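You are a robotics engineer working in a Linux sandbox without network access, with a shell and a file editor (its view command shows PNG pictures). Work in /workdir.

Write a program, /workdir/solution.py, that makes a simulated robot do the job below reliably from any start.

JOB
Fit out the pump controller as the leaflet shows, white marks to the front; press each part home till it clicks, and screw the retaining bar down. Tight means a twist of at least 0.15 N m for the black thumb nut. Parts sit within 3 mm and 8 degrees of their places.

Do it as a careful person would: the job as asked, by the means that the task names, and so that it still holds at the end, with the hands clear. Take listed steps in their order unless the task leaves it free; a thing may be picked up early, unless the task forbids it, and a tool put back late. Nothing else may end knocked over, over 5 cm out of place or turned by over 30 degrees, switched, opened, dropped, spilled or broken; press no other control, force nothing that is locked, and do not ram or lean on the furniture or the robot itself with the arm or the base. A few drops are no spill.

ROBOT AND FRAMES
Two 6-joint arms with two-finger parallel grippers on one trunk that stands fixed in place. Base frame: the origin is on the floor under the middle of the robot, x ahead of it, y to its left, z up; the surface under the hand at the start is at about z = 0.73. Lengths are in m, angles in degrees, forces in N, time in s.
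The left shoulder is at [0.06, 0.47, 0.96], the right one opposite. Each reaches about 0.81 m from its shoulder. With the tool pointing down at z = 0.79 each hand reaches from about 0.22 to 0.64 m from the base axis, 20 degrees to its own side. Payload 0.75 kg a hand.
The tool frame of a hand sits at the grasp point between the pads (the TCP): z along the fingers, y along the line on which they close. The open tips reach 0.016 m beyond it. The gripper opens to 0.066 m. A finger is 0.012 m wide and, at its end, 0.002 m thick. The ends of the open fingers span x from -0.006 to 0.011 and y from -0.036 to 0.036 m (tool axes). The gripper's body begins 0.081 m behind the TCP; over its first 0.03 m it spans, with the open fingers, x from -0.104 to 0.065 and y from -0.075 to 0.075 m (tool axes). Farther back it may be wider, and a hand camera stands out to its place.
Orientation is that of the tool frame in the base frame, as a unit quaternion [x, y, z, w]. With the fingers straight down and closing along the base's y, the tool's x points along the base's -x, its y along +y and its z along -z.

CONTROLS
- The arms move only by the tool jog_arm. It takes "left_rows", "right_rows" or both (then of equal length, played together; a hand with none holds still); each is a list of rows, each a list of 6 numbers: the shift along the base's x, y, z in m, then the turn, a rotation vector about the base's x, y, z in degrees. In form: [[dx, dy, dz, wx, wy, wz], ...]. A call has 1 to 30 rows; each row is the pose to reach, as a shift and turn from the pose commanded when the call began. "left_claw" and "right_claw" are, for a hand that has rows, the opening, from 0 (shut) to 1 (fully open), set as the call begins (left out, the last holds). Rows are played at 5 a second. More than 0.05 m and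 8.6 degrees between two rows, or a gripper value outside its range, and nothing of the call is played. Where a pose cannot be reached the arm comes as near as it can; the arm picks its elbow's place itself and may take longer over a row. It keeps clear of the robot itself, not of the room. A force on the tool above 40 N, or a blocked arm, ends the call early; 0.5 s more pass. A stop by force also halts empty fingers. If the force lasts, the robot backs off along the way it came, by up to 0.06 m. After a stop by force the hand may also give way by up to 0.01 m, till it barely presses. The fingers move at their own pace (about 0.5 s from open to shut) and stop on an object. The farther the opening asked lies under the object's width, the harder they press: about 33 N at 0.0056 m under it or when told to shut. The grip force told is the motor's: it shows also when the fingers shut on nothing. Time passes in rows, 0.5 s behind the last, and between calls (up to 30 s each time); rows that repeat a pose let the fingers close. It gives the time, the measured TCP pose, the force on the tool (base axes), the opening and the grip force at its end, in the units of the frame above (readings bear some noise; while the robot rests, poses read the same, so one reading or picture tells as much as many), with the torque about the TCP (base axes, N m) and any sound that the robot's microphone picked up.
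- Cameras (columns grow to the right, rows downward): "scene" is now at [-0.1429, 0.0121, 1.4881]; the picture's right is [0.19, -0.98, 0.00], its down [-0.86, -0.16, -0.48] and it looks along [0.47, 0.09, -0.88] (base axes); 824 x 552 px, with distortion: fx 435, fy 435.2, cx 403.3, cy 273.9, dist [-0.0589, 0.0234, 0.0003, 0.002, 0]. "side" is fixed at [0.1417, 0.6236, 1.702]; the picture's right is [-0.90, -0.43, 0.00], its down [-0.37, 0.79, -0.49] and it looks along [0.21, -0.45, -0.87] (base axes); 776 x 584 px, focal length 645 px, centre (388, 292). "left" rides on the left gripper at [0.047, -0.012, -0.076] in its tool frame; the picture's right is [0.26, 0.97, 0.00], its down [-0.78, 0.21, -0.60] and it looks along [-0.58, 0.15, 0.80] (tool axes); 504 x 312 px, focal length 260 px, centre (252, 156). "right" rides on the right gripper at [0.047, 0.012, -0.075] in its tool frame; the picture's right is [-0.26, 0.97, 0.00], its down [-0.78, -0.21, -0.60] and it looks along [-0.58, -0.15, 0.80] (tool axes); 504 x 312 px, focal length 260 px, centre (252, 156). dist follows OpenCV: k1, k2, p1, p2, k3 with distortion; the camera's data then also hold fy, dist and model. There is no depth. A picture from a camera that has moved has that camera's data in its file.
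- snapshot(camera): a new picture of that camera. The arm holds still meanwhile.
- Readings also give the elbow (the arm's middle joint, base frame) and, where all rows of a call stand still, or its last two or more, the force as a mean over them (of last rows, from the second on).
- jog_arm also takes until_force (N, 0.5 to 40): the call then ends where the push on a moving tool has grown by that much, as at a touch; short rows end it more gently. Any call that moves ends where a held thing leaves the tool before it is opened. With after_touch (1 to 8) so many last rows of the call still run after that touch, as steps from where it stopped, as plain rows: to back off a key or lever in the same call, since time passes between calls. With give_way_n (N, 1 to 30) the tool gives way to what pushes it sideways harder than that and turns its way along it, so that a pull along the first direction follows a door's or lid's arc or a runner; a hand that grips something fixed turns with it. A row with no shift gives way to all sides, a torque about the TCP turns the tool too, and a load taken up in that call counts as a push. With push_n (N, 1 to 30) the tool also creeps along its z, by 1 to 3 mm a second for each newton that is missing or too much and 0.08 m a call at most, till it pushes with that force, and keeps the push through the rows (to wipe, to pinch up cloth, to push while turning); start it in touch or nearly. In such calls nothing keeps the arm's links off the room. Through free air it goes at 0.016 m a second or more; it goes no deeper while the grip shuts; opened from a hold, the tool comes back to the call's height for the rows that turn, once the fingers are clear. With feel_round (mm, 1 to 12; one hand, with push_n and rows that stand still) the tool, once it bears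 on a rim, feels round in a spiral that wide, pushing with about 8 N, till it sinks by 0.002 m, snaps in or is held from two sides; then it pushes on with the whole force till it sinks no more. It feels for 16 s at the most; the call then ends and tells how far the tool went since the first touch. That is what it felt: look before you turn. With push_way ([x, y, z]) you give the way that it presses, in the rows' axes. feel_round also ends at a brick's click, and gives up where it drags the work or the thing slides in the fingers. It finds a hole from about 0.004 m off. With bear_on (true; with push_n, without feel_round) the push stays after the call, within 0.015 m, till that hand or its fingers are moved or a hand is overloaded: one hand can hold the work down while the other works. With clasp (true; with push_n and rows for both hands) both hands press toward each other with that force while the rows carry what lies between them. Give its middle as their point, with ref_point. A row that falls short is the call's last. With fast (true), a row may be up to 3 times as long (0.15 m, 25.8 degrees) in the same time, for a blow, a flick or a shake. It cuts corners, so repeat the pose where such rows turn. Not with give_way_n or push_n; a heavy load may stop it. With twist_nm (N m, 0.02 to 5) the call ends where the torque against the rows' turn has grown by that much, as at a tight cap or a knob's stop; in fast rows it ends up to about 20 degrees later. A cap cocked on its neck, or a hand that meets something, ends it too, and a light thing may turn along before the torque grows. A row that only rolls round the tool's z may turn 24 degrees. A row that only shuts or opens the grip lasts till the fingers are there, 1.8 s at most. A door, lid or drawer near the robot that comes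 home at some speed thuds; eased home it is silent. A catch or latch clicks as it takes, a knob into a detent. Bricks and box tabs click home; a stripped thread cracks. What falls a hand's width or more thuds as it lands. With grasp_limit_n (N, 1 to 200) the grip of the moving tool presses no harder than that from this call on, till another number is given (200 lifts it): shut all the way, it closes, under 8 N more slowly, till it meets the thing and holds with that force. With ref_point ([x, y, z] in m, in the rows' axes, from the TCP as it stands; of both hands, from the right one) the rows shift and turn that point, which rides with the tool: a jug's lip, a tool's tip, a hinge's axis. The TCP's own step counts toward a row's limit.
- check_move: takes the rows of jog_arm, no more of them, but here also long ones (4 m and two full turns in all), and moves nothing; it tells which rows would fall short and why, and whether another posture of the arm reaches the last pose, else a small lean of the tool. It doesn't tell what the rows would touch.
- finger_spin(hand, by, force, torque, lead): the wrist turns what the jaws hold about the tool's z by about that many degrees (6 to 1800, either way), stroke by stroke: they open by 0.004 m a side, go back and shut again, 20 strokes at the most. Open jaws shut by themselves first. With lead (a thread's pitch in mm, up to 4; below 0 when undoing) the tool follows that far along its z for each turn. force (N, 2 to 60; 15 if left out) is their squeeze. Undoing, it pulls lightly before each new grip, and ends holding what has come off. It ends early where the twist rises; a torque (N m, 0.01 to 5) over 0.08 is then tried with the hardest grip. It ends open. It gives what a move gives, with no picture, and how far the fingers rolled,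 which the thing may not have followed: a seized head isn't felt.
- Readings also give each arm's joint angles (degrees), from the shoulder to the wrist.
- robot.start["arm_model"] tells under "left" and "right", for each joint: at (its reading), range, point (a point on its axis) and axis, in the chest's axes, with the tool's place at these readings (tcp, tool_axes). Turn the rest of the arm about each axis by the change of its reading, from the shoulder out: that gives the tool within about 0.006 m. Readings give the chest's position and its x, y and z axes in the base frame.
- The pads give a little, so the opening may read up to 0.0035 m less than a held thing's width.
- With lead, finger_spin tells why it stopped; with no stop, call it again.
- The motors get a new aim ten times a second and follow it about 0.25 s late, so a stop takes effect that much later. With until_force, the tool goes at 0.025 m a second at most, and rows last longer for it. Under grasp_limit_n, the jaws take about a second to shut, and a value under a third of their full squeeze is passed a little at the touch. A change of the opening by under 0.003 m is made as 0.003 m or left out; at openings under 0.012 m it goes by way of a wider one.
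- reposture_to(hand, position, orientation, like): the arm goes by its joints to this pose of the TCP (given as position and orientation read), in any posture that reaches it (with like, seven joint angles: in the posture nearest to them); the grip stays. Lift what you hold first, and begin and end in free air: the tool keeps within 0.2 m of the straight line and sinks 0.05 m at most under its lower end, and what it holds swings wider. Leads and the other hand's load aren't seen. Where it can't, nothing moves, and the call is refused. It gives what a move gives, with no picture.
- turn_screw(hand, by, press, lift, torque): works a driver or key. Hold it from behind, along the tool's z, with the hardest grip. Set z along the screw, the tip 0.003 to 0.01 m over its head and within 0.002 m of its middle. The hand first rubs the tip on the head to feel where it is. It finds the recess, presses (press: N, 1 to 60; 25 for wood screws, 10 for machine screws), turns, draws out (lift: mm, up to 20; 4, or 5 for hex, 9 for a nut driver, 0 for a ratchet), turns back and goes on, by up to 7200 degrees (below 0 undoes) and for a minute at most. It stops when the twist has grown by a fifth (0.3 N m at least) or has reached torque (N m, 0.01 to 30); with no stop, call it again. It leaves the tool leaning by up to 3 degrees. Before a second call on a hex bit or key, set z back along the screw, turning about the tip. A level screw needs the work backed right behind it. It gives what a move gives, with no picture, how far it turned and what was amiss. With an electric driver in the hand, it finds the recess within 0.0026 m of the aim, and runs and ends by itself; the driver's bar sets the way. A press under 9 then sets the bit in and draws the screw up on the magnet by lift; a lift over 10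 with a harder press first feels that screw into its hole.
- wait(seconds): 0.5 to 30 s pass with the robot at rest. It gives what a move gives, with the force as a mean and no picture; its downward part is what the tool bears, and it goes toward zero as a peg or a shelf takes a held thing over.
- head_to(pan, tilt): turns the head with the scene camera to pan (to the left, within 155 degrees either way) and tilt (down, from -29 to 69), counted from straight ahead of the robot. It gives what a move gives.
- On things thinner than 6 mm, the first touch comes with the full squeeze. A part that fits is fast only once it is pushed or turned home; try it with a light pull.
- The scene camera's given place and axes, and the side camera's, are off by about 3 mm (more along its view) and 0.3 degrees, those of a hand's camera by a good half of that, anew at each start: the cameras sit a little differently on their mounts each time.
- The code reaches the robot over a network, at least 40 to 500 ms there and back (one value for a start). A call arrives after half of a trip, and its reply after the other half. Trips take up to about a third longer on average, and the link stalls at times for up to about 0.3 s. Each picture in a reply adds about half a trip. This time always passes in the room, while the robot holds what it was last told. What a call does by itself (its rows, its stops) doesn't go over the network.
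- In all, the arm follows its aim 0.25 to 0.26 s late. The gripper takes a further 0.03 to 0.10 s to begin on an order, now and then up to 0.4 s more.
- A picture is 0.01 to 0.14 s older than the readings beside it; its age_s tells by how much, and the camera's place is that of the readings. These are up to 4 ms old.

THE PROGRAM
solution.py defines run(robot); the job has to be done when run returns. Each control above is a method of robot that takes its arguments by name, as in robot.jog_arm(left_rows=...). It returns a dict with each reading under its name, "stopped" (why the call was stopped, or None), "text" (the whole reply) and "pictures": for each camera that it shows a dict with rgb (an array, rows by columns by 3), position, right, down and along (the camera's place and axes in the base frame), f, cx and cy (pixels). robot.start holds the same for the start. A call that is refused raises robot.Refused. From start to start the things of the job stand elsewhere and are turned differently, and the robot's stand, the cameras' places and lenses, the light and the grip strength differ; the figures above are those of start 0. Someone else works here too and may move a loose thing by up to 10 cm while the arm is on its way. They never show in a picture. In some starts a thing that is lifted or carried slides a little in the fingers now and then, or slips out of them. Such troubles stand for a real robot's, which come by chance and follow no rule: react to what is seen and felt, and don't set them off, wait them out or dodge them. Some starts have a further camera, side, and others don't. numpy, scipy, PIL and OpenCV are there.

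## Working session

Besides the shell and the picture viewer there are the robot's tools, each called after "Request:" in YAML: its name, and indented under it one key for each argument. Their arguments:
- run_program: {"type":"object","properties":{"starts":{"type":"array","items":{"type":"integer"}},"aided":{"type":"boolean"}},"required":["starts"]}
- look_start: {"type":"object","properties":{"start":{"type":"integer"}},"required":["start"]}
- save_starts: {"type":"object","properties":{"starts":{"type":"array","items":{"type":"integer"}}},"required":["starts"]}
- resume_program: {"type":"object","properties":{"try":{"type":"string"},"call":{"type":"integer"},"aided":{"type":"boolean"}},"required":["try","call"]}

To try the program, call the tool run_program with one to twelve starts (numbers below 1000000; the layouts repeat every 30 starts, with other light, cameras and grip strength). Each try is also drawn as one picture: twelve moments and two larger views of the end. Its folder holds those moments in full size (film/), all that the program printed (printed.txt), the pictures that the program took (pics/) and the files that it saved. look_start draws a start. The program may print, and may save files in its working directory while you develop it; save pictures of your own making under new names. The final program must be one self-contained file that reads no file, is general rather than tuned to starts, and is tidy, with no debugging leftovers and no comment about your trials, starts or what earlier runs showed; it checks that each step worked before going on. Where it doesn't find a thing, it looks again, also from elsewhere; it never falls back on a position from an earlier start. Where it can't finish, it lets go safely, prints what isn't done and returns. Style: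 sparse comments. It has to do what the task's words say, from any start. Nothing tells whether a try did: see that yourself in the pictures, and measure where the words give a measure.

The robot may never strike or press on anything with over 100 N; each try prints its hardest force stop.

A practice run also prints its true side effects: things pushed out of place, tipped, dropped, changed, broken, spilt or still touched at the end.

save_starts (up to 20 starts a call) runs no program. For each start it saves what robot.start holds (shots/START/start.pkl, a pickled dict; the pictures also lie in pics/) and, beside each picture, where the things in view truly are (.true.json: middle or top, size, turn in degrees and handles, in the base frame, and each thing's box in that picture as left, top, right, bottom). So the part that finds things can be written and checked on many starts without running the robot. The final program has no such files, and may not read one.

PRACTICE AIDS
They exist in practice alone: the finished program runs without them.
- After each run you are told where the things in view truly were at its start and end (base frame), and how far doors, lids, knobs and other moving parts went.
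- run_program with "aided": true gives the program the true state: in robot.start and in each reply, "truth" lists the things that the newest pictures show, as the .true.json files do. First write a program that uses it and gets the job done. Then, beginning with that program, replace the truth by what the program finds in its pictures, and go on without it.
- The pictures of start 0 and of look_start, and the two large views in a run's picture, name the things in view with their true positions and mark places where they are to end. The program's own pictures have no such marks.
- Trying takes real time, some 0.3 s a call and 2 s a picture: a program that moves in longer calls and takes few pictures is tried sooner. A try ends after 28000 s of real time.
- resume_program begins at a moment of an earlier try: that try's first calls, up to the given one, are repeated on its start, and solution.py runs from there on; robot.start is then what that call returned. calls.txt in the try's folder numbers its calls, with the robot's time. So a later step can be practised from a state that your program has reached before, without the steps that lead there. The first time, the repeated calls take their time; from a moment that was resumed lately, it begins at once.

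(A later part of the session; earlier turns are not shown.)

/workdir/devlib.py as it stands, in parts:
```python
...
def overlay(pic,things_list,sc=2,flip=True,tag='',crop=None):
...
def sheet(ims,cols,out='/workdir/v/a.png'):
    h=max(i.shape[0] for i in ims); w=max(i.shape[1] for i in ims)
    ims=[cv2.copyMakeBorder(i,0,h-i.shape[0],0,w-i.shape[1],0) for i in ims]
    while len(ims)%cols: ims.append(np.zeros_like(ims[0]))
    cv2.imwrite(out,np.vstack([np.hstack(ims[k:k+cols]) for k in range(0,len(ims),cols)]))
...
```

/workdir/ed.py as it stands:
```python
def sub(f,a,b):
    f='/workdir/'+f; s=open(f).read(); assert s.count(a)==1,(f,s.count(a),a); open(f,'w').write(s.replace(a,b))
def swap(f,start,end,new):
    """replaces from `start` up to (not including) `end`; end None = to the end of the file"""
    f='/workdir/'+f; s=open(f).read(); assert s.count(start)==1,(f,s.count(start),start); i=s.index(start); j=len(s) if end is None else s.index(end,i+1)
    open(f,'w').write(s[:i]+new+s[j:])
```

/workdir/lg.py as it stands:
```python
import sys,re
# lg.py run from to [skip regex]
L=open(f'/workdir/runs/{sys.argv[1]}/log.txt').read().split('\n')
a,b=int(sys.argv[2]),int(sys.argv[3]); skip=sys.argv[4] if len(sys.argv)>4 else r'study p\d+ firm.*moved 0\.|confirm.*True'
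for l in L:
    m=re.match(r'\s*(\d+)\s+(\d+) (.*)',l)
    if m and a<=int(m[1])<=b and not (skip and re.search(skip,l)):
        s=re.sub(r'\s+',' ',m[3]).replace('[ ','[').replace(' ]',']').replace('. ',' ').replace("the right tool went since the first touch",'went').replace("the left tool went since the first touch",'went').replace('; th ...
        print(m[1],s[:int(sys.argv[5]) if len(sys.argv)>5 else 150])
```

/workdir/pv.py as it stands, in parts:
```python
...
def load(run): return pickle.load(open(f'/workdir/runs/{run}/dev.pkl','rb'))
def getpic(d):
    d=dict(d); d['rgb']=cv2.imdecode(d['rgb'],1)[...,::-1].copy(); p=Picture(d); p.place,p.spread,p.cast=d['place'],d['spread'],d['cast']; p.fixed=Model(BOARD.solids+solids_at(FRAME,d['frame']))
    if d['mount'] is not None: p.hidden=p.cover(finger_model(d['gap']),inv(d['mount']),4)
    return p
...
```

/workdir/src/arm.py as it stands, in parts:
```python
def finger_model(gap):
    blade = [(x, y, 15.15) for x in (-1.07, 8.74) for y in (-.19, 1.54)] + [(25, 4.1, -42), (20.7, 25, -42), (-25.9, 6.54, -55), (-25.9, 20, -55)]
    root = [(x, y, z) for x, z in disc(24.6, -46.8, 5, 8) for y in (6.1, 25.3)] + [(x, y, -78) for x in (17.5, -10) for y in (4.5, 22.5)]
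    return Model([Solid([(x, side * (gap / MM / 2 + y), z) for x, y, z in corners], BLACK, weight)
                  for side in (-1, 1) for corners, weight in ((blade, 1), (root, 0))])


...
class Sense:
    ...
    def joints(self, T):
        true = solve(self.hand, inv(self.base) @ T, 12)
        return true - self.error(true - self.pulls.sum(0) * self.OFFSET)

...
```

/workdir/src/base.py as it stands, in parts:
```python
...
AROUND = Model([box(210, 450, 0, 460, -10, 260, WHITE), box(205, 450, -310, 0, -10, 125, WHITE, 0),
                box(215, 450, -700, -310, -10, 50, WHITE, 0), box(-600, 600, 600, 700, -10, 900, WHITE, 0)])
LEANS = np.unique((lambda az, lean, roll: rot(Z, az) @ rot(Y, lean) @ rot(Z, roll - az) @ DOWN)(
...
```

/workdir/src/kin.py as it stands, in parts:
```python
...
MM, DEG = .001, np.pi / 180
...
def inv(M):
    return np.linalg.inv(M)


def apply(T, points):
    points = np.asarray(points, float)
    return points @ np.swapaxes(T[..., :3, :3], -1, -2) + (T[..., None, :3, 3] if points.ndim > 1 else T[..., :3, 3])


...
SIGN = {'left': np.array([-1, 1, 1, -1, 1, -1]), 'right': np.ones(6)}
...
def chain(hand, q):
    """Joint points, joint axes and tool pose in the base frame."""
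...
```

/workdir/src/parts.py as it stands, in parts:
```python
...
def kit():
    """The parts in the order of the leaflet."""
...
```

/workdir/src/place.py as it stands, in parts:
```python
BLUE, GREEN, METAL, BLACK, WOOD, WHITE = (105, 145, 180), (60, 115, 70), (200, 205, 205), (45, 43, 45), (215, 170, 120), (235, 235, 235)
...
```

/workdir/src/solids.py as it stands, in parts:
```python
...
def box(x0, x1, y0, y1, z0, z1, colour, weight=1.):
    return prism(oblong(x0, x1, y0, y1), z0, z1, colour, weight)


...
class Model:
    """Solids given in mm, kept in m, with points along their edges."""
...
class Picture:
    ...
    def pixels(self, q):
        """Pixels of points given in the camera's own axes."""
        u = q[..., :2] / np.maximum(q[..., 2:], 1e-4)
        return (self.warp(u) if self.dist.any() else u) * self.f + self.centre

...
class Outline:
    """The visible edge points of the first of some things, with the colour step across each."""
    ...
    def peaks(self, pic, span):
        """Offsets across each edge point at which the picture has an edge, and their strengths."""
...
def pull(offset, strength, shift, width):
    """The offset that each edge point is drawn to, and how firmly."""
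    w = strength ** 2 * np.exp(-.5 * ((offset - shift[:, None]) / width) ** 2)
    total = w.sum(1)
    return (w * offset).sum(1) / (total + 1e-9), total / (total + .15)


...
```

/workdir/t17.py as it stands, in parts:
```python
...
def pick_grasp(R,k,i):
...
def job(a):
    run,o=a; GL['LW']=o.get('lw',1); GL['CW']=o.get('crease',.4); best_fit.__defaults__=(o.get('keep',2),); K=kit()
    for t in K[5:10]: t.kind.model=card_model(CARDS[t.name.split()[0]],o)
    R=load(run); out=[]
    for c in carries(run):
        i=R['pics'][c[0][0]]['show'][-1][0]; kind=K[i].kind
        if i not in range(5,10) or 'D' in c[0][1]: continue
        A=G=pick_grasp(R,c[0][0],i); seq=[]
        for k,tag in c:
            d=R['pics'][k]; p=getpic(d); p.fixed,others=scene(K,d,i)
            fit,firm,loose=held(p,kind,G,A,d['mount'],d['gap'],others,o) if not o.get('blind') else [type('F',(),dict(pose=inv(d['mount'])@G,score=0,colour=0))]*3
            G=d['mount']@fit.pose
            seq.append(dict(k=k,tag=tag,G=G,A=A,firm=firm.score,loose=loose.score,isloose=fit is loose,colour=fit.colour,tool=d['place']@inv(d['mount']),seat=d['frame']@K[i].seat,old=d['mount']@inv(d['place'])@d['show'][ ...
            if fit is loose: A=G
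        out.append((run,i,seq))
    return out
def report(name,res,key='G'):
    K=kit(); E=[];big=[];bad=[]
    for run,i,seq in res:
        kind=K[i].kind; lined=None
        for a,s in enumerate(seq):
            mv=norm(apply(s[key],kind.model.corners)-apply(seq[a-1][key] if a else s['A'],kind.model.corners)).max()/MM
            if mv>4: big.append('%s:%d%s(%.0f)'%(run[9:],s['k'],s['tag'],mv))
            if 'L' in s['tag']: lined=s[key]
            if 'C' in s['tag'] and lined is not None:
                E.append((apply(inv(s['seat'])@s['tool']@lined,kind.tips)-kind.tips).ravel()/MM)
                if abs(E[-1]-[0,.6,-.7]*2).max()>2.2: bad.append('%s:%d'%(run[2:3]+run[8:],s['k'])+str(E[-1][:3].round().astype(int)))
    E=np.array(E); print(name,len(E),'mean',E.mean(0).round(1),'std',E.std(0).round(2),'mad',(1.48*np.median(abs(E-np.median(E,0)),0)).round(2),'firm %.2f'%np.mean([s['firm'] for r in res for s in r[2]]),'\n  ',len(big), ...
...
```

```bash
cd /workdir && cat > t21.py <<'EOF'
from pv import *
R=load(sys.argv[1]); base=R['pics'][0]['base']
for n in map(int,sys.argv[3:]):
    c=R['calls'][n-1-R['n0']]; r=c[2]; h=sys.argv[2]
    q=np.delete(r[h+'_joint angles'],2)*DEG*SIGN[h]; P,A,T=chain(h,q)
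    print(n,c[0],r['stopped'],'\n q',(q/DEG).round(),'joints(board)',(apply(base,P)/MM).round().tolist(),'tcp',(base@T)[:3,3].round(3),'z',(base@T)[:3,2].round(2),'x',(base@T)[:3,0].round(2),r[h+'_force'])
print(base.round(3))
EOF
python t21.py 037_start25 right 237 239 242 243 248 249; ls runs/037_start25 runs/037_start25/pics | head -20; cat src/kin.py | sed -n 75,143p
```

```text
237 jog_arm stopped in row 21 (right hand): the arm was blocked; the commanded pose is now the measured one 
 q [  -3.   50.   65.   37.   94. -132.] joints(board) [[-334.0, -618.0, 223.0], [-334.0, -618.0, 223.0], [-66.0, -633.0, 371.0], [205.0, -647.0, 245.0], [205.0, -647.0, 245.0], [205.0, -647.0, 245.0]] tcp [ 0.133 -0.524  0.105] z [-0.36  0.62 -0.7 ] x [ 0.38 -0.59 -0.72] [3.6, 0.3, -1.6]
239 jog_arm stopped in row 3 (right hand): the force on the tool passed its limit at 40 N (the readings are from after the stop); the commanded pose is now the measured one 
 q [  -3.   49.   66.   36.   97. -126.] joints(board) [[-334.0, -618.0, 223.0], [-334.0, -618.0, 223.0], [-68.0, -634.0, 373.0], [202.0, -650.0, 244.0], [202.0, -650.0, 244.0], [202.0, -650.0, 244.0]] tcp [ 0.117 -0.529  0.109] z [-0.43  0.6  -0.67] x [ 0.25 -0.64 -0.73] [-5.8, 0.8, 1.0]
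242 jog_arm stopped in row 14 (right hand): the arm was blocked (forearm on something outside); the commanded pose is now the measured one 
 q [  -0.   53.   63.   41.   92. -142.] joints(board) [[-334.0, -618.0, 223.0], [-334.0, -618.0, 223.0], [-57.0, -622.0, 353.0], [213.0, -626.0, 222.0], [213.0, -626.0, 222.0], [213.0, -626.0, 222.0]] tcp [ 0.142 -0.493  0.089] z [-0.35  0.66 -0.66] x [ 0.51 -0.45 -0.73] [-9.7, 0.5, -1.1]
243 jog_arm stopped in row 5 (right hand): the arm was blocked (forearm on something outside); the commanded pose is now the measured one 
 q [  -0.   53.   62.   41.   96. -140.] joints(board) [[-334.0, -618.0, 223.0], [-334.0, -618.0, 223.0], [-57.0, -621.0, 354.0], [214.0, -624.0, 226.0], [214.0, -624.0, 226.0], [214.0, -624.0, 226.0]] tcp [ 0.133 -0.491  0.099] z [-0.4   0.66 -0.63] x [ 0.48 -0.44 -0.76] [5.1, 0.2, 0.9]
248 jog_arm stopped in row 13 (right hand): the arm was blocked; the commanded pose is now the measured one 
 q [   0.   53.   62.   40.   94. -140.] joints(board) [[-334.0, -618.0, 223.0], [-334.0, -618.0, 223.0], [-58.0, -619.0, 355.0], [215.0, -620.0, 229.0], [215.0, -620.0, 229.0], [215.0, -620.0, 229.0]] tcp [ 0.137 -0.493  0.096] z [-0.39  0.64 -0.67] x [ 0.5  -0.46 -0.73] [-2.3, 1.3, -3.0]
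249 jog_arm stopped in row 3 (right hand): the arm was blocked; the commanded pose is now the measured one 
 q [   0.   52.   61.   40.   96. -139.] joints(board) [[-334.0, -618.0, 223.0], [-334.0, -618.0, 223.0], [-60.0, -618.0, 361.0], [216.0, -618.0, 243.0], [216.0, -618.0, 243.0], [216.0, -618.0, 243.0]] tcp [ 0.138 -0.49   0.11 ] z [-0.39  0.64 -0.66] x [ 0.5  -0.46 -0.73] [-6.1, 0.5, 3.1]
[[ 1.     0.005  0.    -0.391]
 [-0.005  1.     0.    -0.148]
 [ 0.     0.     1.    -0.737]
 [ 0.     0.     0.     1.   ]]
runs/037_start25:
calls.txt
dev.pkl
film
film.png
log.txt
pics
printed.txt
solution.py

runs/037_start25/pics:
000_left.json
000_left.png
000_right.json
000_right.png
000_scene.json
000_scene.png
000_side.json
000_side.png
005_scene.json

def adjoint(T):
    R = T[:3, :3]
    return np.block([[R, skew(T[:3, 3]) @ R], [np.zeros((3, 3)), R]])


def carried(T, spread):
    """A covariance of twists in T's own axes, in the axes that T is given in."""
    return adjoint(T) @ spread @ adjoint(T).T


def doubt(shift, turn):
    """The covariance of a twist from its deviations in mm and degrees."""
    return np.diag(np.r_[np.ones(3) * shift * MM, np.ones(3) * turn * DEG] ** 2)


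def turn_between(A, B):
    return Rotation.from_matrix(B[..., :3, :3] @ np.swapaxes(A[..., :3, :3], -1, -2)).as_rotvec()


def gap_between(A, B):
    """Distance in mm and angle in degrees."""
    return norm(B[..., :3, 3] - A[..., :3, 3]) / MM, norm(turn_between(A, B)) / DEG


def between(A, B, share):
    turned = screw(np.multiply.outer(share, np.r_[0, 0, 0, turn_between(A, B)]))[..., :3, :3] @ A[:3, :3]
    return pose(A[:3, 3] + np.multiply.outer(share, B[:3, 3] - A[:3, 3]), turned)


def grid(*axes):
    return [a.ravel() for a in np.meshgrid(*axes, indexing='ij')]


DOWN = np.diag([-1., 1, -1])
SHOULDER = {'left': np.array([.06, .47, .96]), 'right': np.array([.06, -.47, .96])}
SIGN = {'left': np.array([-1, 1, 1, -1, 1, -1]), 'right': np.ones(6)}
UPPER, FORE, HAND, CRANK = .3059, .3, .2, 11.31
LOWEST, HIGHEST = np.array([[-150, -98, 26, -168, 10, -168], [150, 68, 172, 168, 120, 168]]) * DEG
FLANGE = np.array([[0., 0, 1], [0, 1, 0], [-1, 0, 0]])


def chain(hand, q):
    """Joint points, joint axes and tool pose in the base frame."""
    d = np.moveaxis(q, -1, 0) / DEG
    R1 = rot(Z, d[0])
    elbow = SHOULDER[hand] + R1 @ rot(Y, d[1] + CRANK) @ Z * UPPER
    R3 = R1 @ rot(Y, d[1] + d[2] - 90)
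    wrist = elbow + R3 @ X * FORE
    R5 = R3 @ rot(X, d[3]) @ rot(Y, d[4])
    points = np.stack(np.broadcast_arrays(SHOULDER[hand], SHOULDER[hand], elbow, wrist, wrist, wrist), -2)
    axes = np.stack([R1 @ Z, R1 @ Y, R1 @ Y, R3 @ X, R5 @ Y, R5 @ X], -2)
    return points, axes, pose(wrist + R5 @ X * HAND, R5 @ rot(X, d[5]) @ FLANGE)


def solve(hand, T, least_bend=0):
    """Joint angles for a tool pose in the base frame; out of reach, the elbow is stretched."""
    w = T[..., :3, 3] - HAND * T[..., :3, 2] - SHOULDER[hand]
    yaw = np.arctan2(w[..., 1], w[..., 0])
    bend = np.arccos(np.clip((norm(w) ** 2 - UPPER ** 2 - FORE ** 2) / (2 * UPPER * FORE), -1, np.cos(least_bend * DEG)))
    lean = np.arctan2(norm(w[..., :2]), w[..., 2]) - np.arctan2(FORE * np.sin(bend), UPPER + FORE * np.cos(bend))
    M = np.swapaxes(rot(Z, yaw / DEG) @ rot(Y, (lean + bend) / DEG - 90), -1, -2) @ T[..., :3, :3] @ FLANGE.T
    return np.stack([yaw, lean - CRANK * DEG, bend + CRANK * DEG, np.arctan2(M[..., 1, 0], -M[..., 2, 0]),
                     np.arccos(np.clip(M[..., 0, 0], -1, 1)), np.arctan2(M[..., 0, 1], M[..., 0, 2])], -1)


def jacobian(hand, q):
    points, axes, T = chain(hand, q)
    return np.vstack([np.cross(axes, T[:3, 3] - points).T, axes.T])
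```

```bash
cd /workdir && cat /tmp/bash_jobs.1000/91f2eca92694/stdout; python - <<'EOF'
import cv2,numpy as np
a=cv2.imread('runs/037_start25/pics/000_scene.png'); b=cv2.imread('runs/037_start25/pics/000_side.png'); c=cv2.imread('runs/037_start25/pics/005_scene.png')
b=cv2.resize(b,(733,552)); cv2.imwrite('v/a.png',np.hstack([c,b]))
EOF
```

```text
a h=(-30,22.4,7,84,106.5),m=(-30.4,-20.8,7.4,92.2,106.85),r=1.4,split=1,crease=.01 53 mean [-0.7  0.9 -0.7 -0.7  0.6 -1.2] std [1.59 0.89 1.   1.62 1.07 1.02] mad [0.68 0.97 0.45 0.68 1.27 0.49] firm 0.65 
   29 bad 9 7t23:102[-4  1  1] 7t24:105[-4  0  2] 7t25:112[-4  1  2] 7t26:102[-4  1  1] 7t31:139[-1 -1 -2] 7t33:180[-2  0  0] 7t39:181[-6  0  2] 7t44:118[-4  0  1] 7t51:207[ 4  0 -3]
b h=(-30,22.4,7,84,106.5),m=(-30.4,-20.8,7.4,92.2,106.85),r=1.4,split=1,crease=.01,anchor=1 53 mean [-0.9  0.8 -0.7 -0.9  0.4 -1.4] std [1.82 0.91 1.15 1.86 1.23 1.18] mad [0.68 0.69 0.57 0.68 0.94 0.54] firm 0.64 
   36 bad 13 7t22:94[ 0  3 -1] 7t23:102[-5  1  2] 7t24:105[-5 -2  3] 7t25:112[-3  1  2] 7t26:102[-4  1  1] 7t26:116[-4  1 -3] 7t31:139[-1 -1 -2] 7t33:180[-2  0  0] 7t37:118[ 2 -1 -3] 7t39:172[-2  1 -1] 7t39:181[-7  0  3] 7t44:118[-5 -1  1] 7t51:207[ 4  0 -3]
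c h=(-30,22.4,7,84,106.5),m=(-30.4,-20.8,7.4,92.2,106.85),r=1.4,split=1,crease=.01,xw=3,keep=4 53 mean [-0.7  0.9 -0.6 -0.7  0.6 -1.1] std [1.53 0.88 0.98 1.56 1.03 1.01] mad [0.73 0.82 0.57 0.73 0.98 0.71] firm 0.66 
   35 bad 8 7t23:102[-4  1  1] 7t24:105[-4  0  2] 7t25:112[-4  1  2] 7t26:102[-4  2  1] 7t31:139[-2 -1 -2] 7t39:181[-5  1  2] 7t44:118[-4  0  1] 7t51:207[ 4  0 -3]
d h=(-30,22.4,7,84,106.5),m=(-30.4,-20.8,7.4,92.2,106.85),r=1.4,split=1,crease=.01,xw=3,cw=4,keep=4 53 mean [-0.2  0.9 -0.9 -0.2  0.4 -0.9] std [2.9  0.96 1.83 2.83 1.18 1.31] mad [0.85 0.92 0.62 0.85 1.23 0.64] firm 0.65 
   43 bad 11 7t23:83[13  0 -8] 7t23:102[-5  1  1] 7t24:95[ 9 -2 -9] 7t24:105[-4  0  2] 7t25:112[-4  1  2] 7t26:93[ 4  1 -4] 7t26:102[-4  1  1] 7t31:139[-2 -1 -1] 7t39:181[-5  1  2] 7t44:118[-4  0  1] 7t51:207[ 4  0 -3]
e h=(-30,22.4,7,84,106.5),m=(-30.4,-20.8,7.4,92.2,106.85),r=1.4,split=1,crease=.01,lw=0 53 mean [-0.5  1.  -0.8 -0.5  0.7 -1.1] std [1.91 0.89 1.15 1.91 1.09 1.21] mad [0.72 1.06 0.49 0.72 1.23 0.67] firm 0.63 
   37 bad 11 7t23:102[-4  1  1] 7t24:105[-4  0  2] 7t25:112[-3  1  2] 7t26:102[-4  1  1] 7t31:113[ 4  0 -3] 7t31:139[-1 -1 -2] 7t33:180[-2  0  0] 7t39:181[-5  1  2] 7t44:118[-4  0  1] 7t51:159[ 6  2 -5] 7t51:207[ 4  0 -3]
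```

View /workdir/v/a.png

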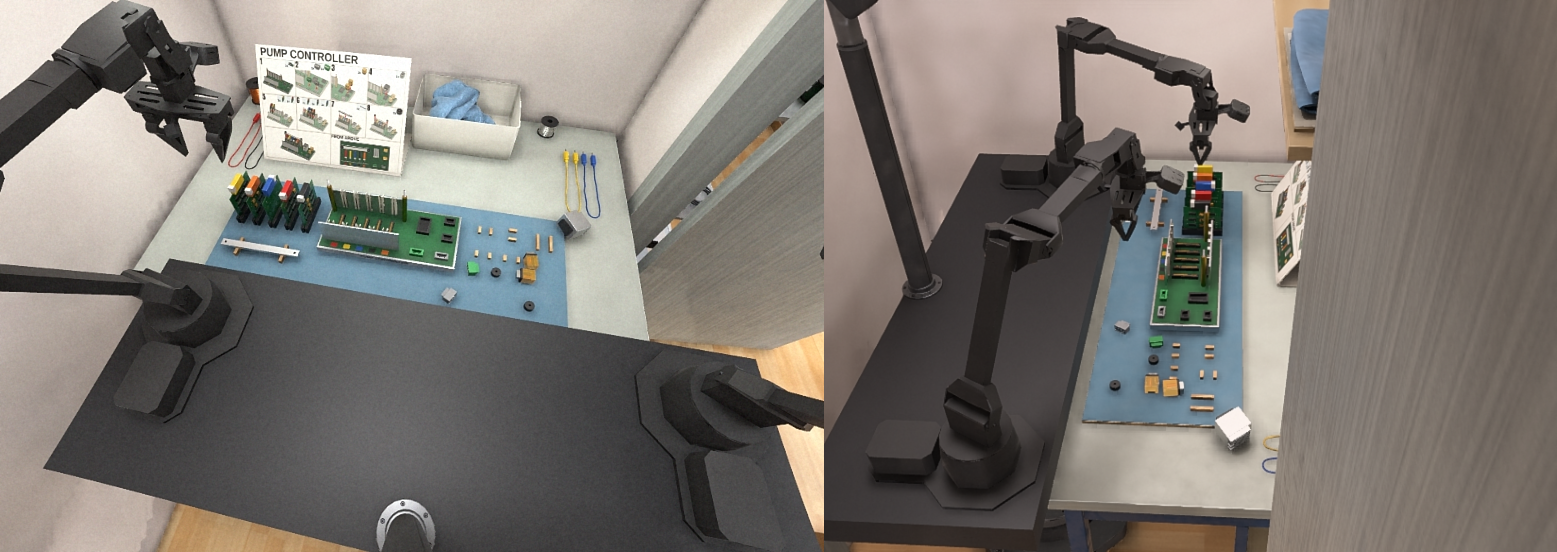

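```bash
cd /workdir && cat > t22.py <<'EOF'
from pv import *
ims=[]
S=Model([box(215,600,-1200,-650,-740,1100,WHITE)],8)
for run in sys.argv[1:]:
    R=load(run); d=R['pics'][0]; p=getpic(d)
    im=overlay(p,[[(S,inv(p.place))],[(AROUND,inv(p.place))]],sc=1,flip=False,tag=run)
    ims.append(cv2.resize(im,None,fx=.63,fy=.63,interpolation=cv2.INTER_AREA))
sheet(ims,3)
EOF
sed -i 's/box(-600, 600, 600, 700, -10, 900, WHITE, 0)/box(-600, 600, 600, 700, -10, 900, WHITE, 0)/' src/base.py; python t22.py 037_start{25,23,22,26,33,31,44,37,24}
```

```text
(no output)
```

View /workdir/v/a.png

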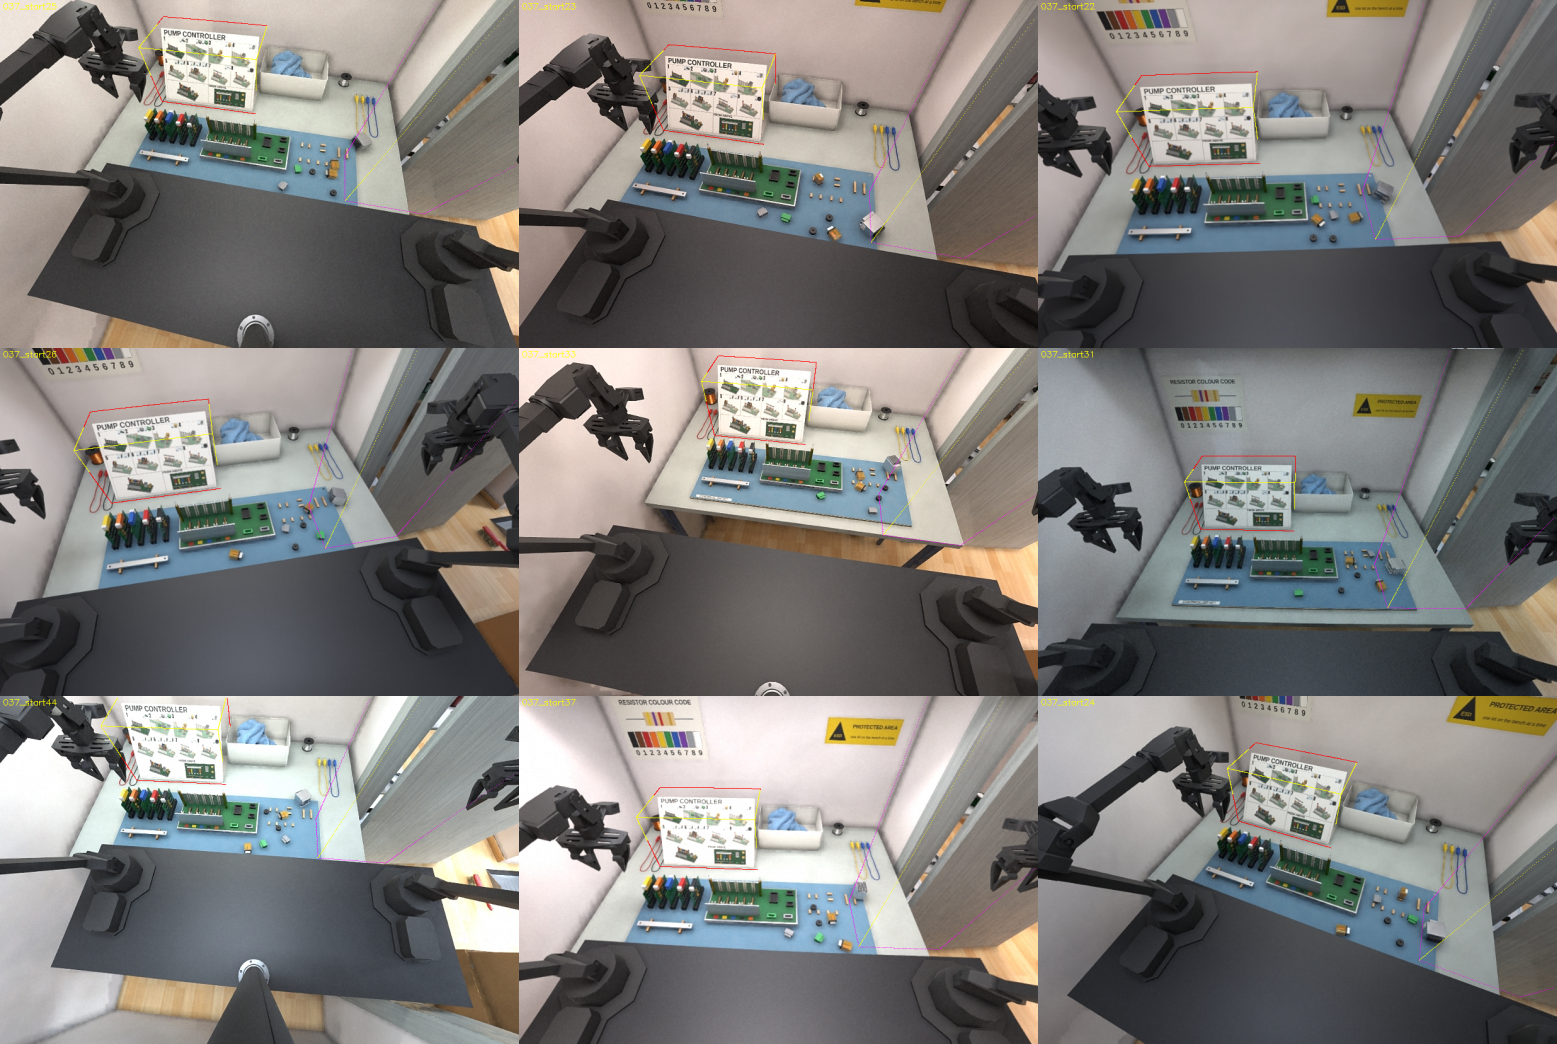

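```bash
cd /workdir && cat > t.py <<'EOF'
from ed import *
sub('src/base.py',"box(-600, 600, 600, 700, -10, 900, WHITE, 0)])","box(-600, 600, 600, 700, -10, 900, WHITE, 0),\n                box(215, 600, -1200, -645, -10, 900, WHITE, 0)])")
EOF
python t.py; cat > t23.py <<'EOF'
from t17 import *
res=pickle.load(open('v/held_a.pkl','rb')); K=kit(); cur=None; import collections
A=collections.defaultdict(lambda:collections.defaultdict(list))
for run,i,seq in res:
    s=[s for s in seq if 'L' in s['tag']]
    if not s or 'C' not in seq[-1]['tag']: continue
    if run!=cur: R=load(run); cur=run
    s=s[-1]; d=R['pics'][s['k']]; p=getpic(d); p.hidden[:]=False
    cam=apply(inv(s['old'])@d['mount'],np.zeros(3))/MM
    grp='rear' if cam[0]>24 else 'mid' if cam[0]>0 else 'front'
    if cam[0]>50: grp='far rear'
    M=K[i].kind.model; T=inv(d['mount'])@s['old']
    e=Outline(p,[(M,T),(finger_model(d['gap']+MM),inv(d['mount']))]); off,st=e.peaks(p,4); dr,fi=pull(off,st,0*e.weights,2)
    c=p.pixels(apply(T,M.corners)); 
    for key in np.unique(M.ends[e.index],axis=0):
        m=(M.ends[e.index]==key).all(1); own=M.owner[e.index][m][0]; mid=p.pixels(apply(T,M.solids[own].corners.mean(0)*MM))
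        sg=np.sign(((e.px[m]-mid)*e.across[m]).sum(1))
        A[grp][(own,tuple((M.corners[key].mean(0)/MM).round().astype(int)),bool(e.crease[m].mean()>.5))].append((np.average(dr[m]*sg,weights=fi[m]+1e-6),fi[m].mean(),m.sum()))
    A[grp]['n'].append(cam)
for g,B in A.items():
    print(g,len(B['n']),np.mean(B.pop('n'),0).round())
    for k,v in sorted(B.items()):
        v=np.array(v)
        if len(v)>2: print('   ',k[0],[int(x) for x in k[1]],'cr'*k[2],len(v),'off %.1f sd %.1f firm %.2f n %.0f'%(v[:,0].mean(),v[:,0].std(),v[:,1].mean(),v[:,2].mean()))
EOF
python t23.py
```

```text
front 39 [-42.  -9. 180.]
    0 [-50, -1, 48]  5 off -0.3 sd 0.6 firm 0.61 n 1
    0 [-50, 0, 88]  6 off -0.6 sd 1.8 firm 0.69 n 1
    0 [-50, 1, 48]  7 off 0.2 sd 1.0 firm 0.75 n 4
    0 [0, -1, 88]  6 off 0.1 sd 0.3 firm 0.80 n 16
    0 [0, -1, 88] cr 33 off -0.6 sd 0.4 firm 0.74 n 15
    0 [0, 1, 88]  33 off 0.2 sd 0.3 firm 0.76 n 15
    0 [0, 1, 88] cr 6 off -0.2 sd 0.4 firm 0.76 n 16
    0 [50, -1, 48]  29 off -0.0 sd 0.6 firm 0.73 n 1
    0 [50, 0, 88]  32 off 1.0 sd 0.8 firm 0.66 n 1
    0 [50, 1, 48]  28 off -0.2 sd 1.0 firm 0.76 n 1
    1 [-36, -1, 4]  8 off -0.7 sd 0.5 firm 0.69 n 4
    2 [-30, -7, 95]  8 off -0.3 sd 0.7 firm 0.80 n 3
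    2 [-30, -7, 95] cr 25 off -0.3 sd 0.9 firm 0.76 n 4
    2 [-30, 0, 84]  33 off -0.8 sd 0.4 firm 0.68 n 8
    2 [-30, 7, 95]  33 off -0.4 sd 0.5 firm 0.85 n 3
    2 [-4, -7, 106]  6 off -0.1 sd 0.3 firm 0.83 n 28
    2 [-4, -7, 106] cr 33 off 0.3 sd 0.2 firm 0.81 n 28
    2 [-4, 7, 106]  33 off 0.0 sd 0.2 firm 0.80 n 28
    2 [-4, 7, 106] cr 6 off -0.1 sd 0.2 firm 0.83 n 27
    2 [22, -7, 95]  4 off -1.0 sd 0.5 firm 0.78 n 1
    2 [22, 0, 106]  38 off 0.1 sd 0.4 firm 0.82 n 9
    2 [22, 7, 95]  4 off -2.2 sd 0.5 firm 0.70 n 1
    3 [-30, -7, 100]  3 off -0.1 sd 0.2 firm 0.85 n 1
    3 [-30, -7, 100] cr 33 off 1.5 sd 0.5 firm 0.76 n 9
    3 [-30, 0, 92]  33 off 0.3 sd 0.2 firm 0.80 n 9
    3 [-30, 0, 107]  4 off -0.2 sd 0.1 firm 0.67 n 9
    3 [-30, 0, 107] cr 35 off 0.1 sd 0.4 firm 0.57 n 9
    3 [-30, 7, 100]  37 off 0.2 sd 0.5 firm 0.83 n 8
    3 [-26, -7, 107]  6 off 0.1 sd 0.3 firm 0.85 n 6
    3 [-26, -7, 107] cr 33 off 1.4 sd 0.7 firm 0.72 n 6
    3 [-26, 7, 107]  33 off 0.3 sd 0.3 firm 0.85 n 6
    3 [-26, 7, 107] cr 6 off 0.3 sd 0.3 firm 0.84 n 6
    3 [-21, -7, 100]  36 off -0.2 sd 0.5 firm 0.80 n 1
    3 [-21, 0, 107]  38 off -0.0 sd 0.1 firm 0.85 n 9
    3 [-21, 7, 100]  3 off -0.5 sd 0.5 firm 0.87 n 1
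    3 [-21, 7, 100] cr 3 off -0.6 sd 0.6 firm 0.74 n 9
rear 8 [ 35.  11. 180.]
    0 [-50, -1, 48]  7 off 0.4 sd 0.1 firm 0.87 n 1
    0 [-50, 0, 88]  7 off -0.0 sd 0.5 firm 0.76 n 1
    0 [-50, 1, 48]  7 off -0.4 sd 0.2 firm 0.87 n 1
    0 [0, -1, 88]  8 off 0.9 sd 0.4 firm 0.75 n 10
    0 [0, 1, 88] cr 8 off -0.4 sd 0.2 firm 0.76 n 10
    1 [20, 1, 4] cr 5 off -0.5 sd 0.3 firm 0.81 n 4
    2 [-4, -7, 106]  8 off 0.2 sd 0.2 firm 0.81 n 28
    2 [-4, 7, 106] cr 8 off 0.4 sd 0.2 firm 0.80 n 28
    2 [22, -7, 95]  8 off -0.8 sd 0.9 firm 0.60 n 11
    2 [22, 0, 84]  6 off 0.4 sd 0.1 firm 0.77 n 8
    2 [22, 0, 106] cr 8 off 0.0 sd 0.3 firm 0.69 n 9
    2 [22, 7, 95] cr 8 off -0.8 sd 0.9 firm 0.73 n 13
    3 [-30, 0, 107]  8 off 0.3 sd 0.5 firm 0.65 n 9
    3 [-26, -7, 107]  8 off 0.1 sd 0.3 firm 0.75 n 6
    3 [-26, 7, 107] cr 8 off -0.2 sd 0.4 firm 0.81 n 6
    3 [-21, -7, 100]  8 off -0.5 sd 0.3 firm 0.86 n 2
    3 [-21, 0, 107] cr 8 off -0.1 sd 0.1 firm 0.84 n 9
    3 [-21, 7, 100] cr 8 off -0.0 sd 0.2 firm 0.87 n 9
mid 6 [ 14.  12. 185.]
    0 [-50, -1, 48]  4 off 0.2 sd 0.0 firm 0.87 n 1
    0 [-50, 0, 88]  6 off 0.4 sd 0.3 firm 0.85 n 1
    0 [-50, 1, 48]  6 off -0.5 sd 0.4 firm 0.86 n 2
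    0 [0, -1, 88]  6 off 0.2 sd 0.2 firm 0.80 n 14
    0 [0, 1, 88] cr 6 off -0.2 sd 0.2 firm 0.83 n 14
    2 [-4, -7, 106]  6 off -0.2 sd 0.2 firm 0.78 n 28
    2 [-4, 7, 106] cr 6 off 0.4 sd 0.2 firm 0.81 n 28
    2 [22, 0, 106]  5 off -0.1 sd 0.5 firm 0.82 n 9
    2 [22, 7, 95]  5 off -0.8 sd 0.9 firm 0.78 n 7
    3 [-30, 0, 107]  6 off -0.4 sd 0.2 firm 0.64 n 9
    3 [-30, 7, 100]  4 off -0.4 sd 0.3 firm 0.61 n 1
    3 [-26, -7, 107]  6 off -0.6 sd 0.2 firm 0.70 n 6
    3 [-26, 7, 107] cr 6 off 0.0 sd 0.5 firm 0.74 n 6
    3 [-21, -7, 100]  6 off -0.4 sd 0.5 firm 0.85 n 2
    3 [-21, 0, 107] cr 6 off -0.0 sd 0.2 firm 0.85 n 9
    3 [-21, 7, 100] cr 6 off -0.2 sd 0.2 firm 0.86 n 9
```

```bash
cd /workdir && export OMP_NUM_THREADS=1 OPENBLAS_NUM_THREADS=1; time python t17.py 'runs/037_*' a unmask=0,lw=1 b unmask=0,lw=.5 c unmask=1,lw=0 d unmask=0,lw=1,cw=5,xw=2 | cut -c1-330
```

```text
a unmask=0,lw=1 53 mean [-0.3  0.8 -0.7 -0.3  0.6 -0.9] std [1.46 0.69 1.19 1.49 0.79 1.1 ] mad [0.59 0.64 0.6  0.59 0.69 0.8 ] firm 0.60 
   46 bad 6 7t24:105[-4  0  3] 7t25:112[-4  0  3] 7t26:102[-4  1  2] 7t26:116[ 3  0 -4] 7t39:181[-6  1  3] 7t51:207[ 3  0 -3]
b unmask=0,lw=.5 53 mean [-0.2  0.8 -0.8 -0.2  0.6 -0.9] std [1.16 0.67 0.86 1.19 0.75 0.94] mad [0.57 0.66 0.53 0.57 0.67 0.73] firm 0.59 
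   44 bad 4 7t26:102[-4  1  2] 7t39:181[-6  1  3] 7t39:223[0 3 1] 7t51:207[ 3  0 -3]
c unmask=1,lw=0 53 mean [ 0.1  0.8 -0.9  0.1  0.6 -0.6] std [1.46 0.76 0.9  1.44 0.8  1.13] mad [0.68 0.77 0.48 0.67 0.81 0.84] firm 0.60 
   29 bad 4 7t26:116[ 6  0 -4] 7t26:139[-5  1  2] 7t37:118[ 5  1 -3] 7t51:207[ 3 -1 -3]
d unmask=0,lw=1,cw=5,xw=2 53 mean [-0.4  0.9 -0.5 -0.4  0.6 -0.9] std [1.79 0.82 1.33 1.81 0.87 1.08] mad [0.78 0.66 0.76 0.78 0.64 0.79] firm 0.60 
   53 bad 8 7t24:105[-4  0  3] 7t25:112[-4  0  2] 7t26:102[-4  1  2] 7t33:189[-5  2  3] 7t39:181[-5  1  3] 7t44:118[-4  0  2] 7t51:169[ 5  4 -5] 7t51:207[ 3  0 -2]
real	5m18.507s
user	9m2.907s
sys	0m6.996s
```

```bash
cd /workdir && cat > t.py <<'EOF'
from ed import *
sub('t17.py',"if i not in range(5,10) or 'D' in c[0][1]: continue","if i not in o.get('which',range(5,10)) or 'D' in c[0][1] or (o.get('which') and not any('C' in t for k,t in c)): continue")
sub('t17.py',"A=G=pick_grasp(R,c[0][0],i); seq=[]","d=R['pics'][c[0][0]]; A=G=pick_grasp(R,c[0][0],i) if kind.racked else d['mount']@inv(d['place'])@d['show'][-1][1]; seq=[]")
sub('t17.py',"abs(E[-1]-[0,.6,-.7]*2).max()>2.2","abs(E[-1]-([0,.6,-.7]*2 if kind.racked else [0,0,-.5])).max()>(2.2 if kind.racked else 1.4)")
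EOF
python t.py; export OMP_NUM_THREADS=1 OPENBLAS_NUM_THREADS=1; time python t17.py 'runs/037_*' p 'unmask=0,lw=0,which=range(5)' q 'unmask=1,lw=.5,which=range(5)' r 'unmask=1,lw=1,which=range(5)' a unmask=1,lw=.5 | cut -c1-330; python lg.py 037_start39 0 330 'study p\d+ firm.*moved 0\.|confirm.*True| frame |bear' | head -90
```

```text
p unmask=0,lw=0,which=range(5) 56 mean [-0.1 -0.   0.2] std [0.91 0.36 0.79] mad [0.27 0.31 0.87] firm 0.66 
   3 bad 13 7t23:23[0 0 1] 7t33:53[-1  0  2] 7t36:20[0 0 1] 7t36:37[0 0 1] 7t36:50[0 0 1] 7t36:67[-6  0 -1] 7t37:42[1 0 1] 7t39:120[0 0 2] 7t39:133[ 0 -1  1] 7t39:142[0 0 1] 7t44:64[0 1 3] 7t44:77[0 0 1] 7t51:53[0 0 1]
q unmask=1,lw=.5,which=range(5) 56 mean [-0.  -0.   0.3] std [0.32 0.39 0.68] mad [0.22 0.42 0.61] firm 0.68 
   1 bad 11 7t23:23[0 0 1] 7t33:53[-1  0  2] 7t36:20[0 0 1] 7t36:50[0 0 1] 7t37:42[1 0 1] 7t39:120[0 0 2] 7t39:133[ 0 -1  1] 7t39:142[0 1 2] 7t44:64[0 1 2] 7t44:77[0 0 2] 7t51:53[0 0 1]
r unmask=1,lw=1,which=range(5) 56 mean [-0.  -0.1  0.3] std [0.32 0.4  0.7 ] mad [0.21 0.42 0.7 ] firm 0.68 
   1 bad 12 7t23:23[0 0 1] 7t33:53[-1  0  2] 7t33:70[0 0 1] 7t36:20[0 0 1] 7t36:50[0 0 2] 7t37:42[1 0 1] 7t39:120[0 0 2] 7t39:133[ 0 -1  1] 7t39:142[0 1 2] 7t44:64[0 1 2] 7t44:77[0 0 2] 7t51:53[0 0 1]
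a unmask=1,lw=.5 53 mean [ 0.1  0.8 -0.9  0.1  0.6 -0.6] std [1.16 0.79 0.79 1.13 0.82 0.99] mad [0.64 0.76 0.49 0.64 0.77 0.79] firm 0.61 
   31 bad 4 7t26:116[ 4  0 -4] 7t37:118[ 5  0 -3] 7t39:223[0 3 1] 7t51:207[ 3 -1 -3]
5 set up [-0.39 0 -0.74] ['grey plug']
11  confirm p3 green plug False 0.35 0.72 0.72 [-135.1 -166.5 7.9] up [1 0 -0.]
15  confirm p5 green plug False 0.41 0.77 0.79 [-57.2 -74.5 45.1] up [0.24 -0.02 -0.97]
19  confirm p7 green plug False 0.30 0.73 0.66 [-135.6 -166.4 8.2] up [1 0 -0.]
21  confirm p8 green plug False 0.52 0.66 0.80 [-67.6 -77.2 37.7] up [0.99 -0.05 -0.14]
37  confirm p16 green plug False 0.31 0.52 0.56 [-65.4 -17.1 40.] up [0 -0 1.]
64  confirm p29 green plug False 0.46 0.34 0.63 [-70.7 35 43.1] up [0.95 -0.06 -0.3]
66  confirm p30 green plug False 0.70 0.54 0.97 [63.7 142.5 49.3] up [-0.11 0.05 -0.99]
68  confirm p31 green plug False 0.55 0.41 0.74 [60.9 147 32.4] up [1 -0 0.]
97 ## point surveyed
101  confirm p47 green plug False 0.34 0.78 0.73 [-135.4 -166.3 8.5] up [1 0.03 -0.03]
103  confirm p48 green plug False 0.34 0.63 0.66 [-69.7 -76.2 32.4] up [1 -0 -0.01]
107  confirm p50 green plug False 0.28 0.77 0.67 [-131.1 -163.9 8.2] up [1 0 0.]
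109  confirm p51 green plug False 0.36 0.63 0.67 [-69.8 -76.5 32.4] up [1 -0 -0.01]
111  look p52 False 0.44 246 0.14
125 plan green plug 1200 10.46 R w16 c0.5 30>60(1,-401 up) R w31 c0.0 5>5(seat)
127  confirm p60 green plug False 0.19 0.46 0.42 [25.4 -152.6 39.6] up [0 1 0.]
127 picked False 50.00 0.00
129  confirm p61 green plug False 0.49 0.46 0.72 [61.8 -146.8 45.7] up [0 -0.11 -0.99]
137 COMB p65 green plug 0.18 [26 -153 0.] [-5.1 -93 25.9] up [0.97 -0.02 0.22]
141  confirm p67 green plug False 0.36 0.75 0.73 [-135.6 -166.1 8.4] up [1 0.03 -0.03]
143  confirm p68 green plug False 0.51 0.66 0.78 [-67.5 -77 37.] up [0.99 -0.01 -0.14]
151 COMB p72 green plug 0.13 [26 -153 0.] [-39.3 -146 27.5] up [-0.14 0.78 0.62]
155 plan green plug 1500 17.13 R w31 c0.6 4>5(-86,-244 ly) R w31 c0.6 55>35(seat)
158  look p75 False 0.32 234 0.40
163  look p76 False 0.33 186 0.25
163 picked True 29.90 32.70
163 plan green plug 1200 14.69 R w31 c0.0 -1>4(-83,-219 ly) R w31 c0.6 55>35(seat)
172 plan green plug 1200 9.67 R w31 c2.5 55>35(seat)
180  study p80 LOOSE 0.48 1.79 0.55 moved 1.68 [0.7 0.2 -0.2 0.6 -2.8 -0.2] gap 29.9 
180 picked True 29.90 32.90
180 plan green plug 0 4.34 R w31 c0.0 -1>38(seat)
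182 ## point over green plug
194  lined [-0.3 -0 11.1 0.1 -0.1 0.1]
197  feel [-0.6 -3.3 15 -7.3 0.9 6.3] [-12.6 -13.2 10.9] ['went: [-0.0014, 0.0016, 0.0078]']
199  feel [-3.2 -3.3 7.7 -1.5 -0.4 3.] [-6.5 -4.9 10.] ['went: [-0.0005, 0.0003, 0.0001]']
202  IN False [-5 2.1 10.5 1.3 0.9 -1.]
204 plan green plug 0 6.08 R w31 c0.0 -1>37(seat)
206 ## point over green plug
219  lined [-0.4 -0 11.8 -0.1 0.1 0.]
224  feel [0.7 -0.6 4.4 0.8 -2.9 -0.5] [-9.4 -0.7 8.2] ['went: [-0.0008, 0.0, -0.0022]']
228  pushed 0 [2.4 -1 4.6 1.1 -0 1.5]
230  IN True [-0.1 -0.2 5.8 1.7 0.5 1.4]
233 ## point released
234  look p94 True 0.60 855 15.98
234  rise p94 green plug 5.54 0.69 [0.3 -0.1 5.5 1.2 1.7 0.7]
244 stopped stopped in row 5 (right hand): the force on the tool passed its limit at 40 N (the readings are from after the stop)
247 POKED 0
248  rise p96 green plug None 0.04 [-0.1 0.1 -0.3 -0.4 -0 0.1]
250  rise p97 green plug None 0.11 [0.2 0.1 6.7 -0.2 0.9 0.1]
252  rise p98 green plug None 0.09 [0.1 0.1 6.5 -0.3 0.6 -0.1]
252 plan green plug 0 0.95 R w31 c0.0 0>0(seat)
260  study p100 LOOSE 0.28 1.16 0.40 moved 9.44 [-2.4 0.2 -5.4 0.9 20.3 -0.1] gap 30.2 [-2.9 0.8 31.8 -0.2 21.1 3.7]
260 picked True 30.20 32.90
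260 plan green plug 0 1.32 R w31 c0.0 -1>20(seat)
262  study p101 LOOSE 0.32 0.15 0.53 moved 7.24 [0.5 0.1 4.6 -0.2 -13 -0.] gap 30.2 [-0.1 2.1 32.2 0.3 -12.7 0.3]
262 plan green plug 0 0.67 R w31 c0.0 -1>8(seat)
264 ## point over green plug
273  lined [-0.1 -0.2 11 0 0.3 -0.1]
276  feel [-0.2 0.5 6.1 0.6 -0.3 0.2] [1.5 1.9 9.1] ['went: [-0.0001, -0.0001, -0.0012]']
278  feel [-0.5 0 5.4 -0.7 0 1.2] [0.2 0.8 9.6] ['went: [-0.0001, 0.0, -0.0005]']
281  IN True [-0.9 0.4 5.7 -0.2 0.6 0.9]
284 ## point released
285  rise p108 green plug 4.73 0.64 [-0 0.1 4.7 -0.9 0.4 0.3]
297 POKED 1
298  rise p110 green plug 0 0.62 [-0.2 -0.2 -0.3 0.9 -0 0.2]
298 ## point done green plug
298 plan grey plug 1200 16.22 R w31 c0.6 3>0(-19,-390 ly) R w31 c0.6 55>35(seat)
305 picked True 29.90 33.10
305 plan grey plug 1200 13.97 R w31 c0.0 -1>0(-18,-350 ly) R w31 c0.6 60>30(seat)
307  look p113 False 0.49 114 2.60
313  look p114 False 0.53 192 2.60
313 plan grey plug 1200 8.64 R w31 c2.5 60>30(seat)
321 picked True 29.90 33.10
321 plan grey plug 0 2.41 R w31 c0.0 -1>30(seat)
323 ## point over grey plug
328  lined [-0.4 -0 11.3 -0.1 -0.1 0.1]
real	4m41.787s
user	8m13.378s
sys	0m17.546s
```

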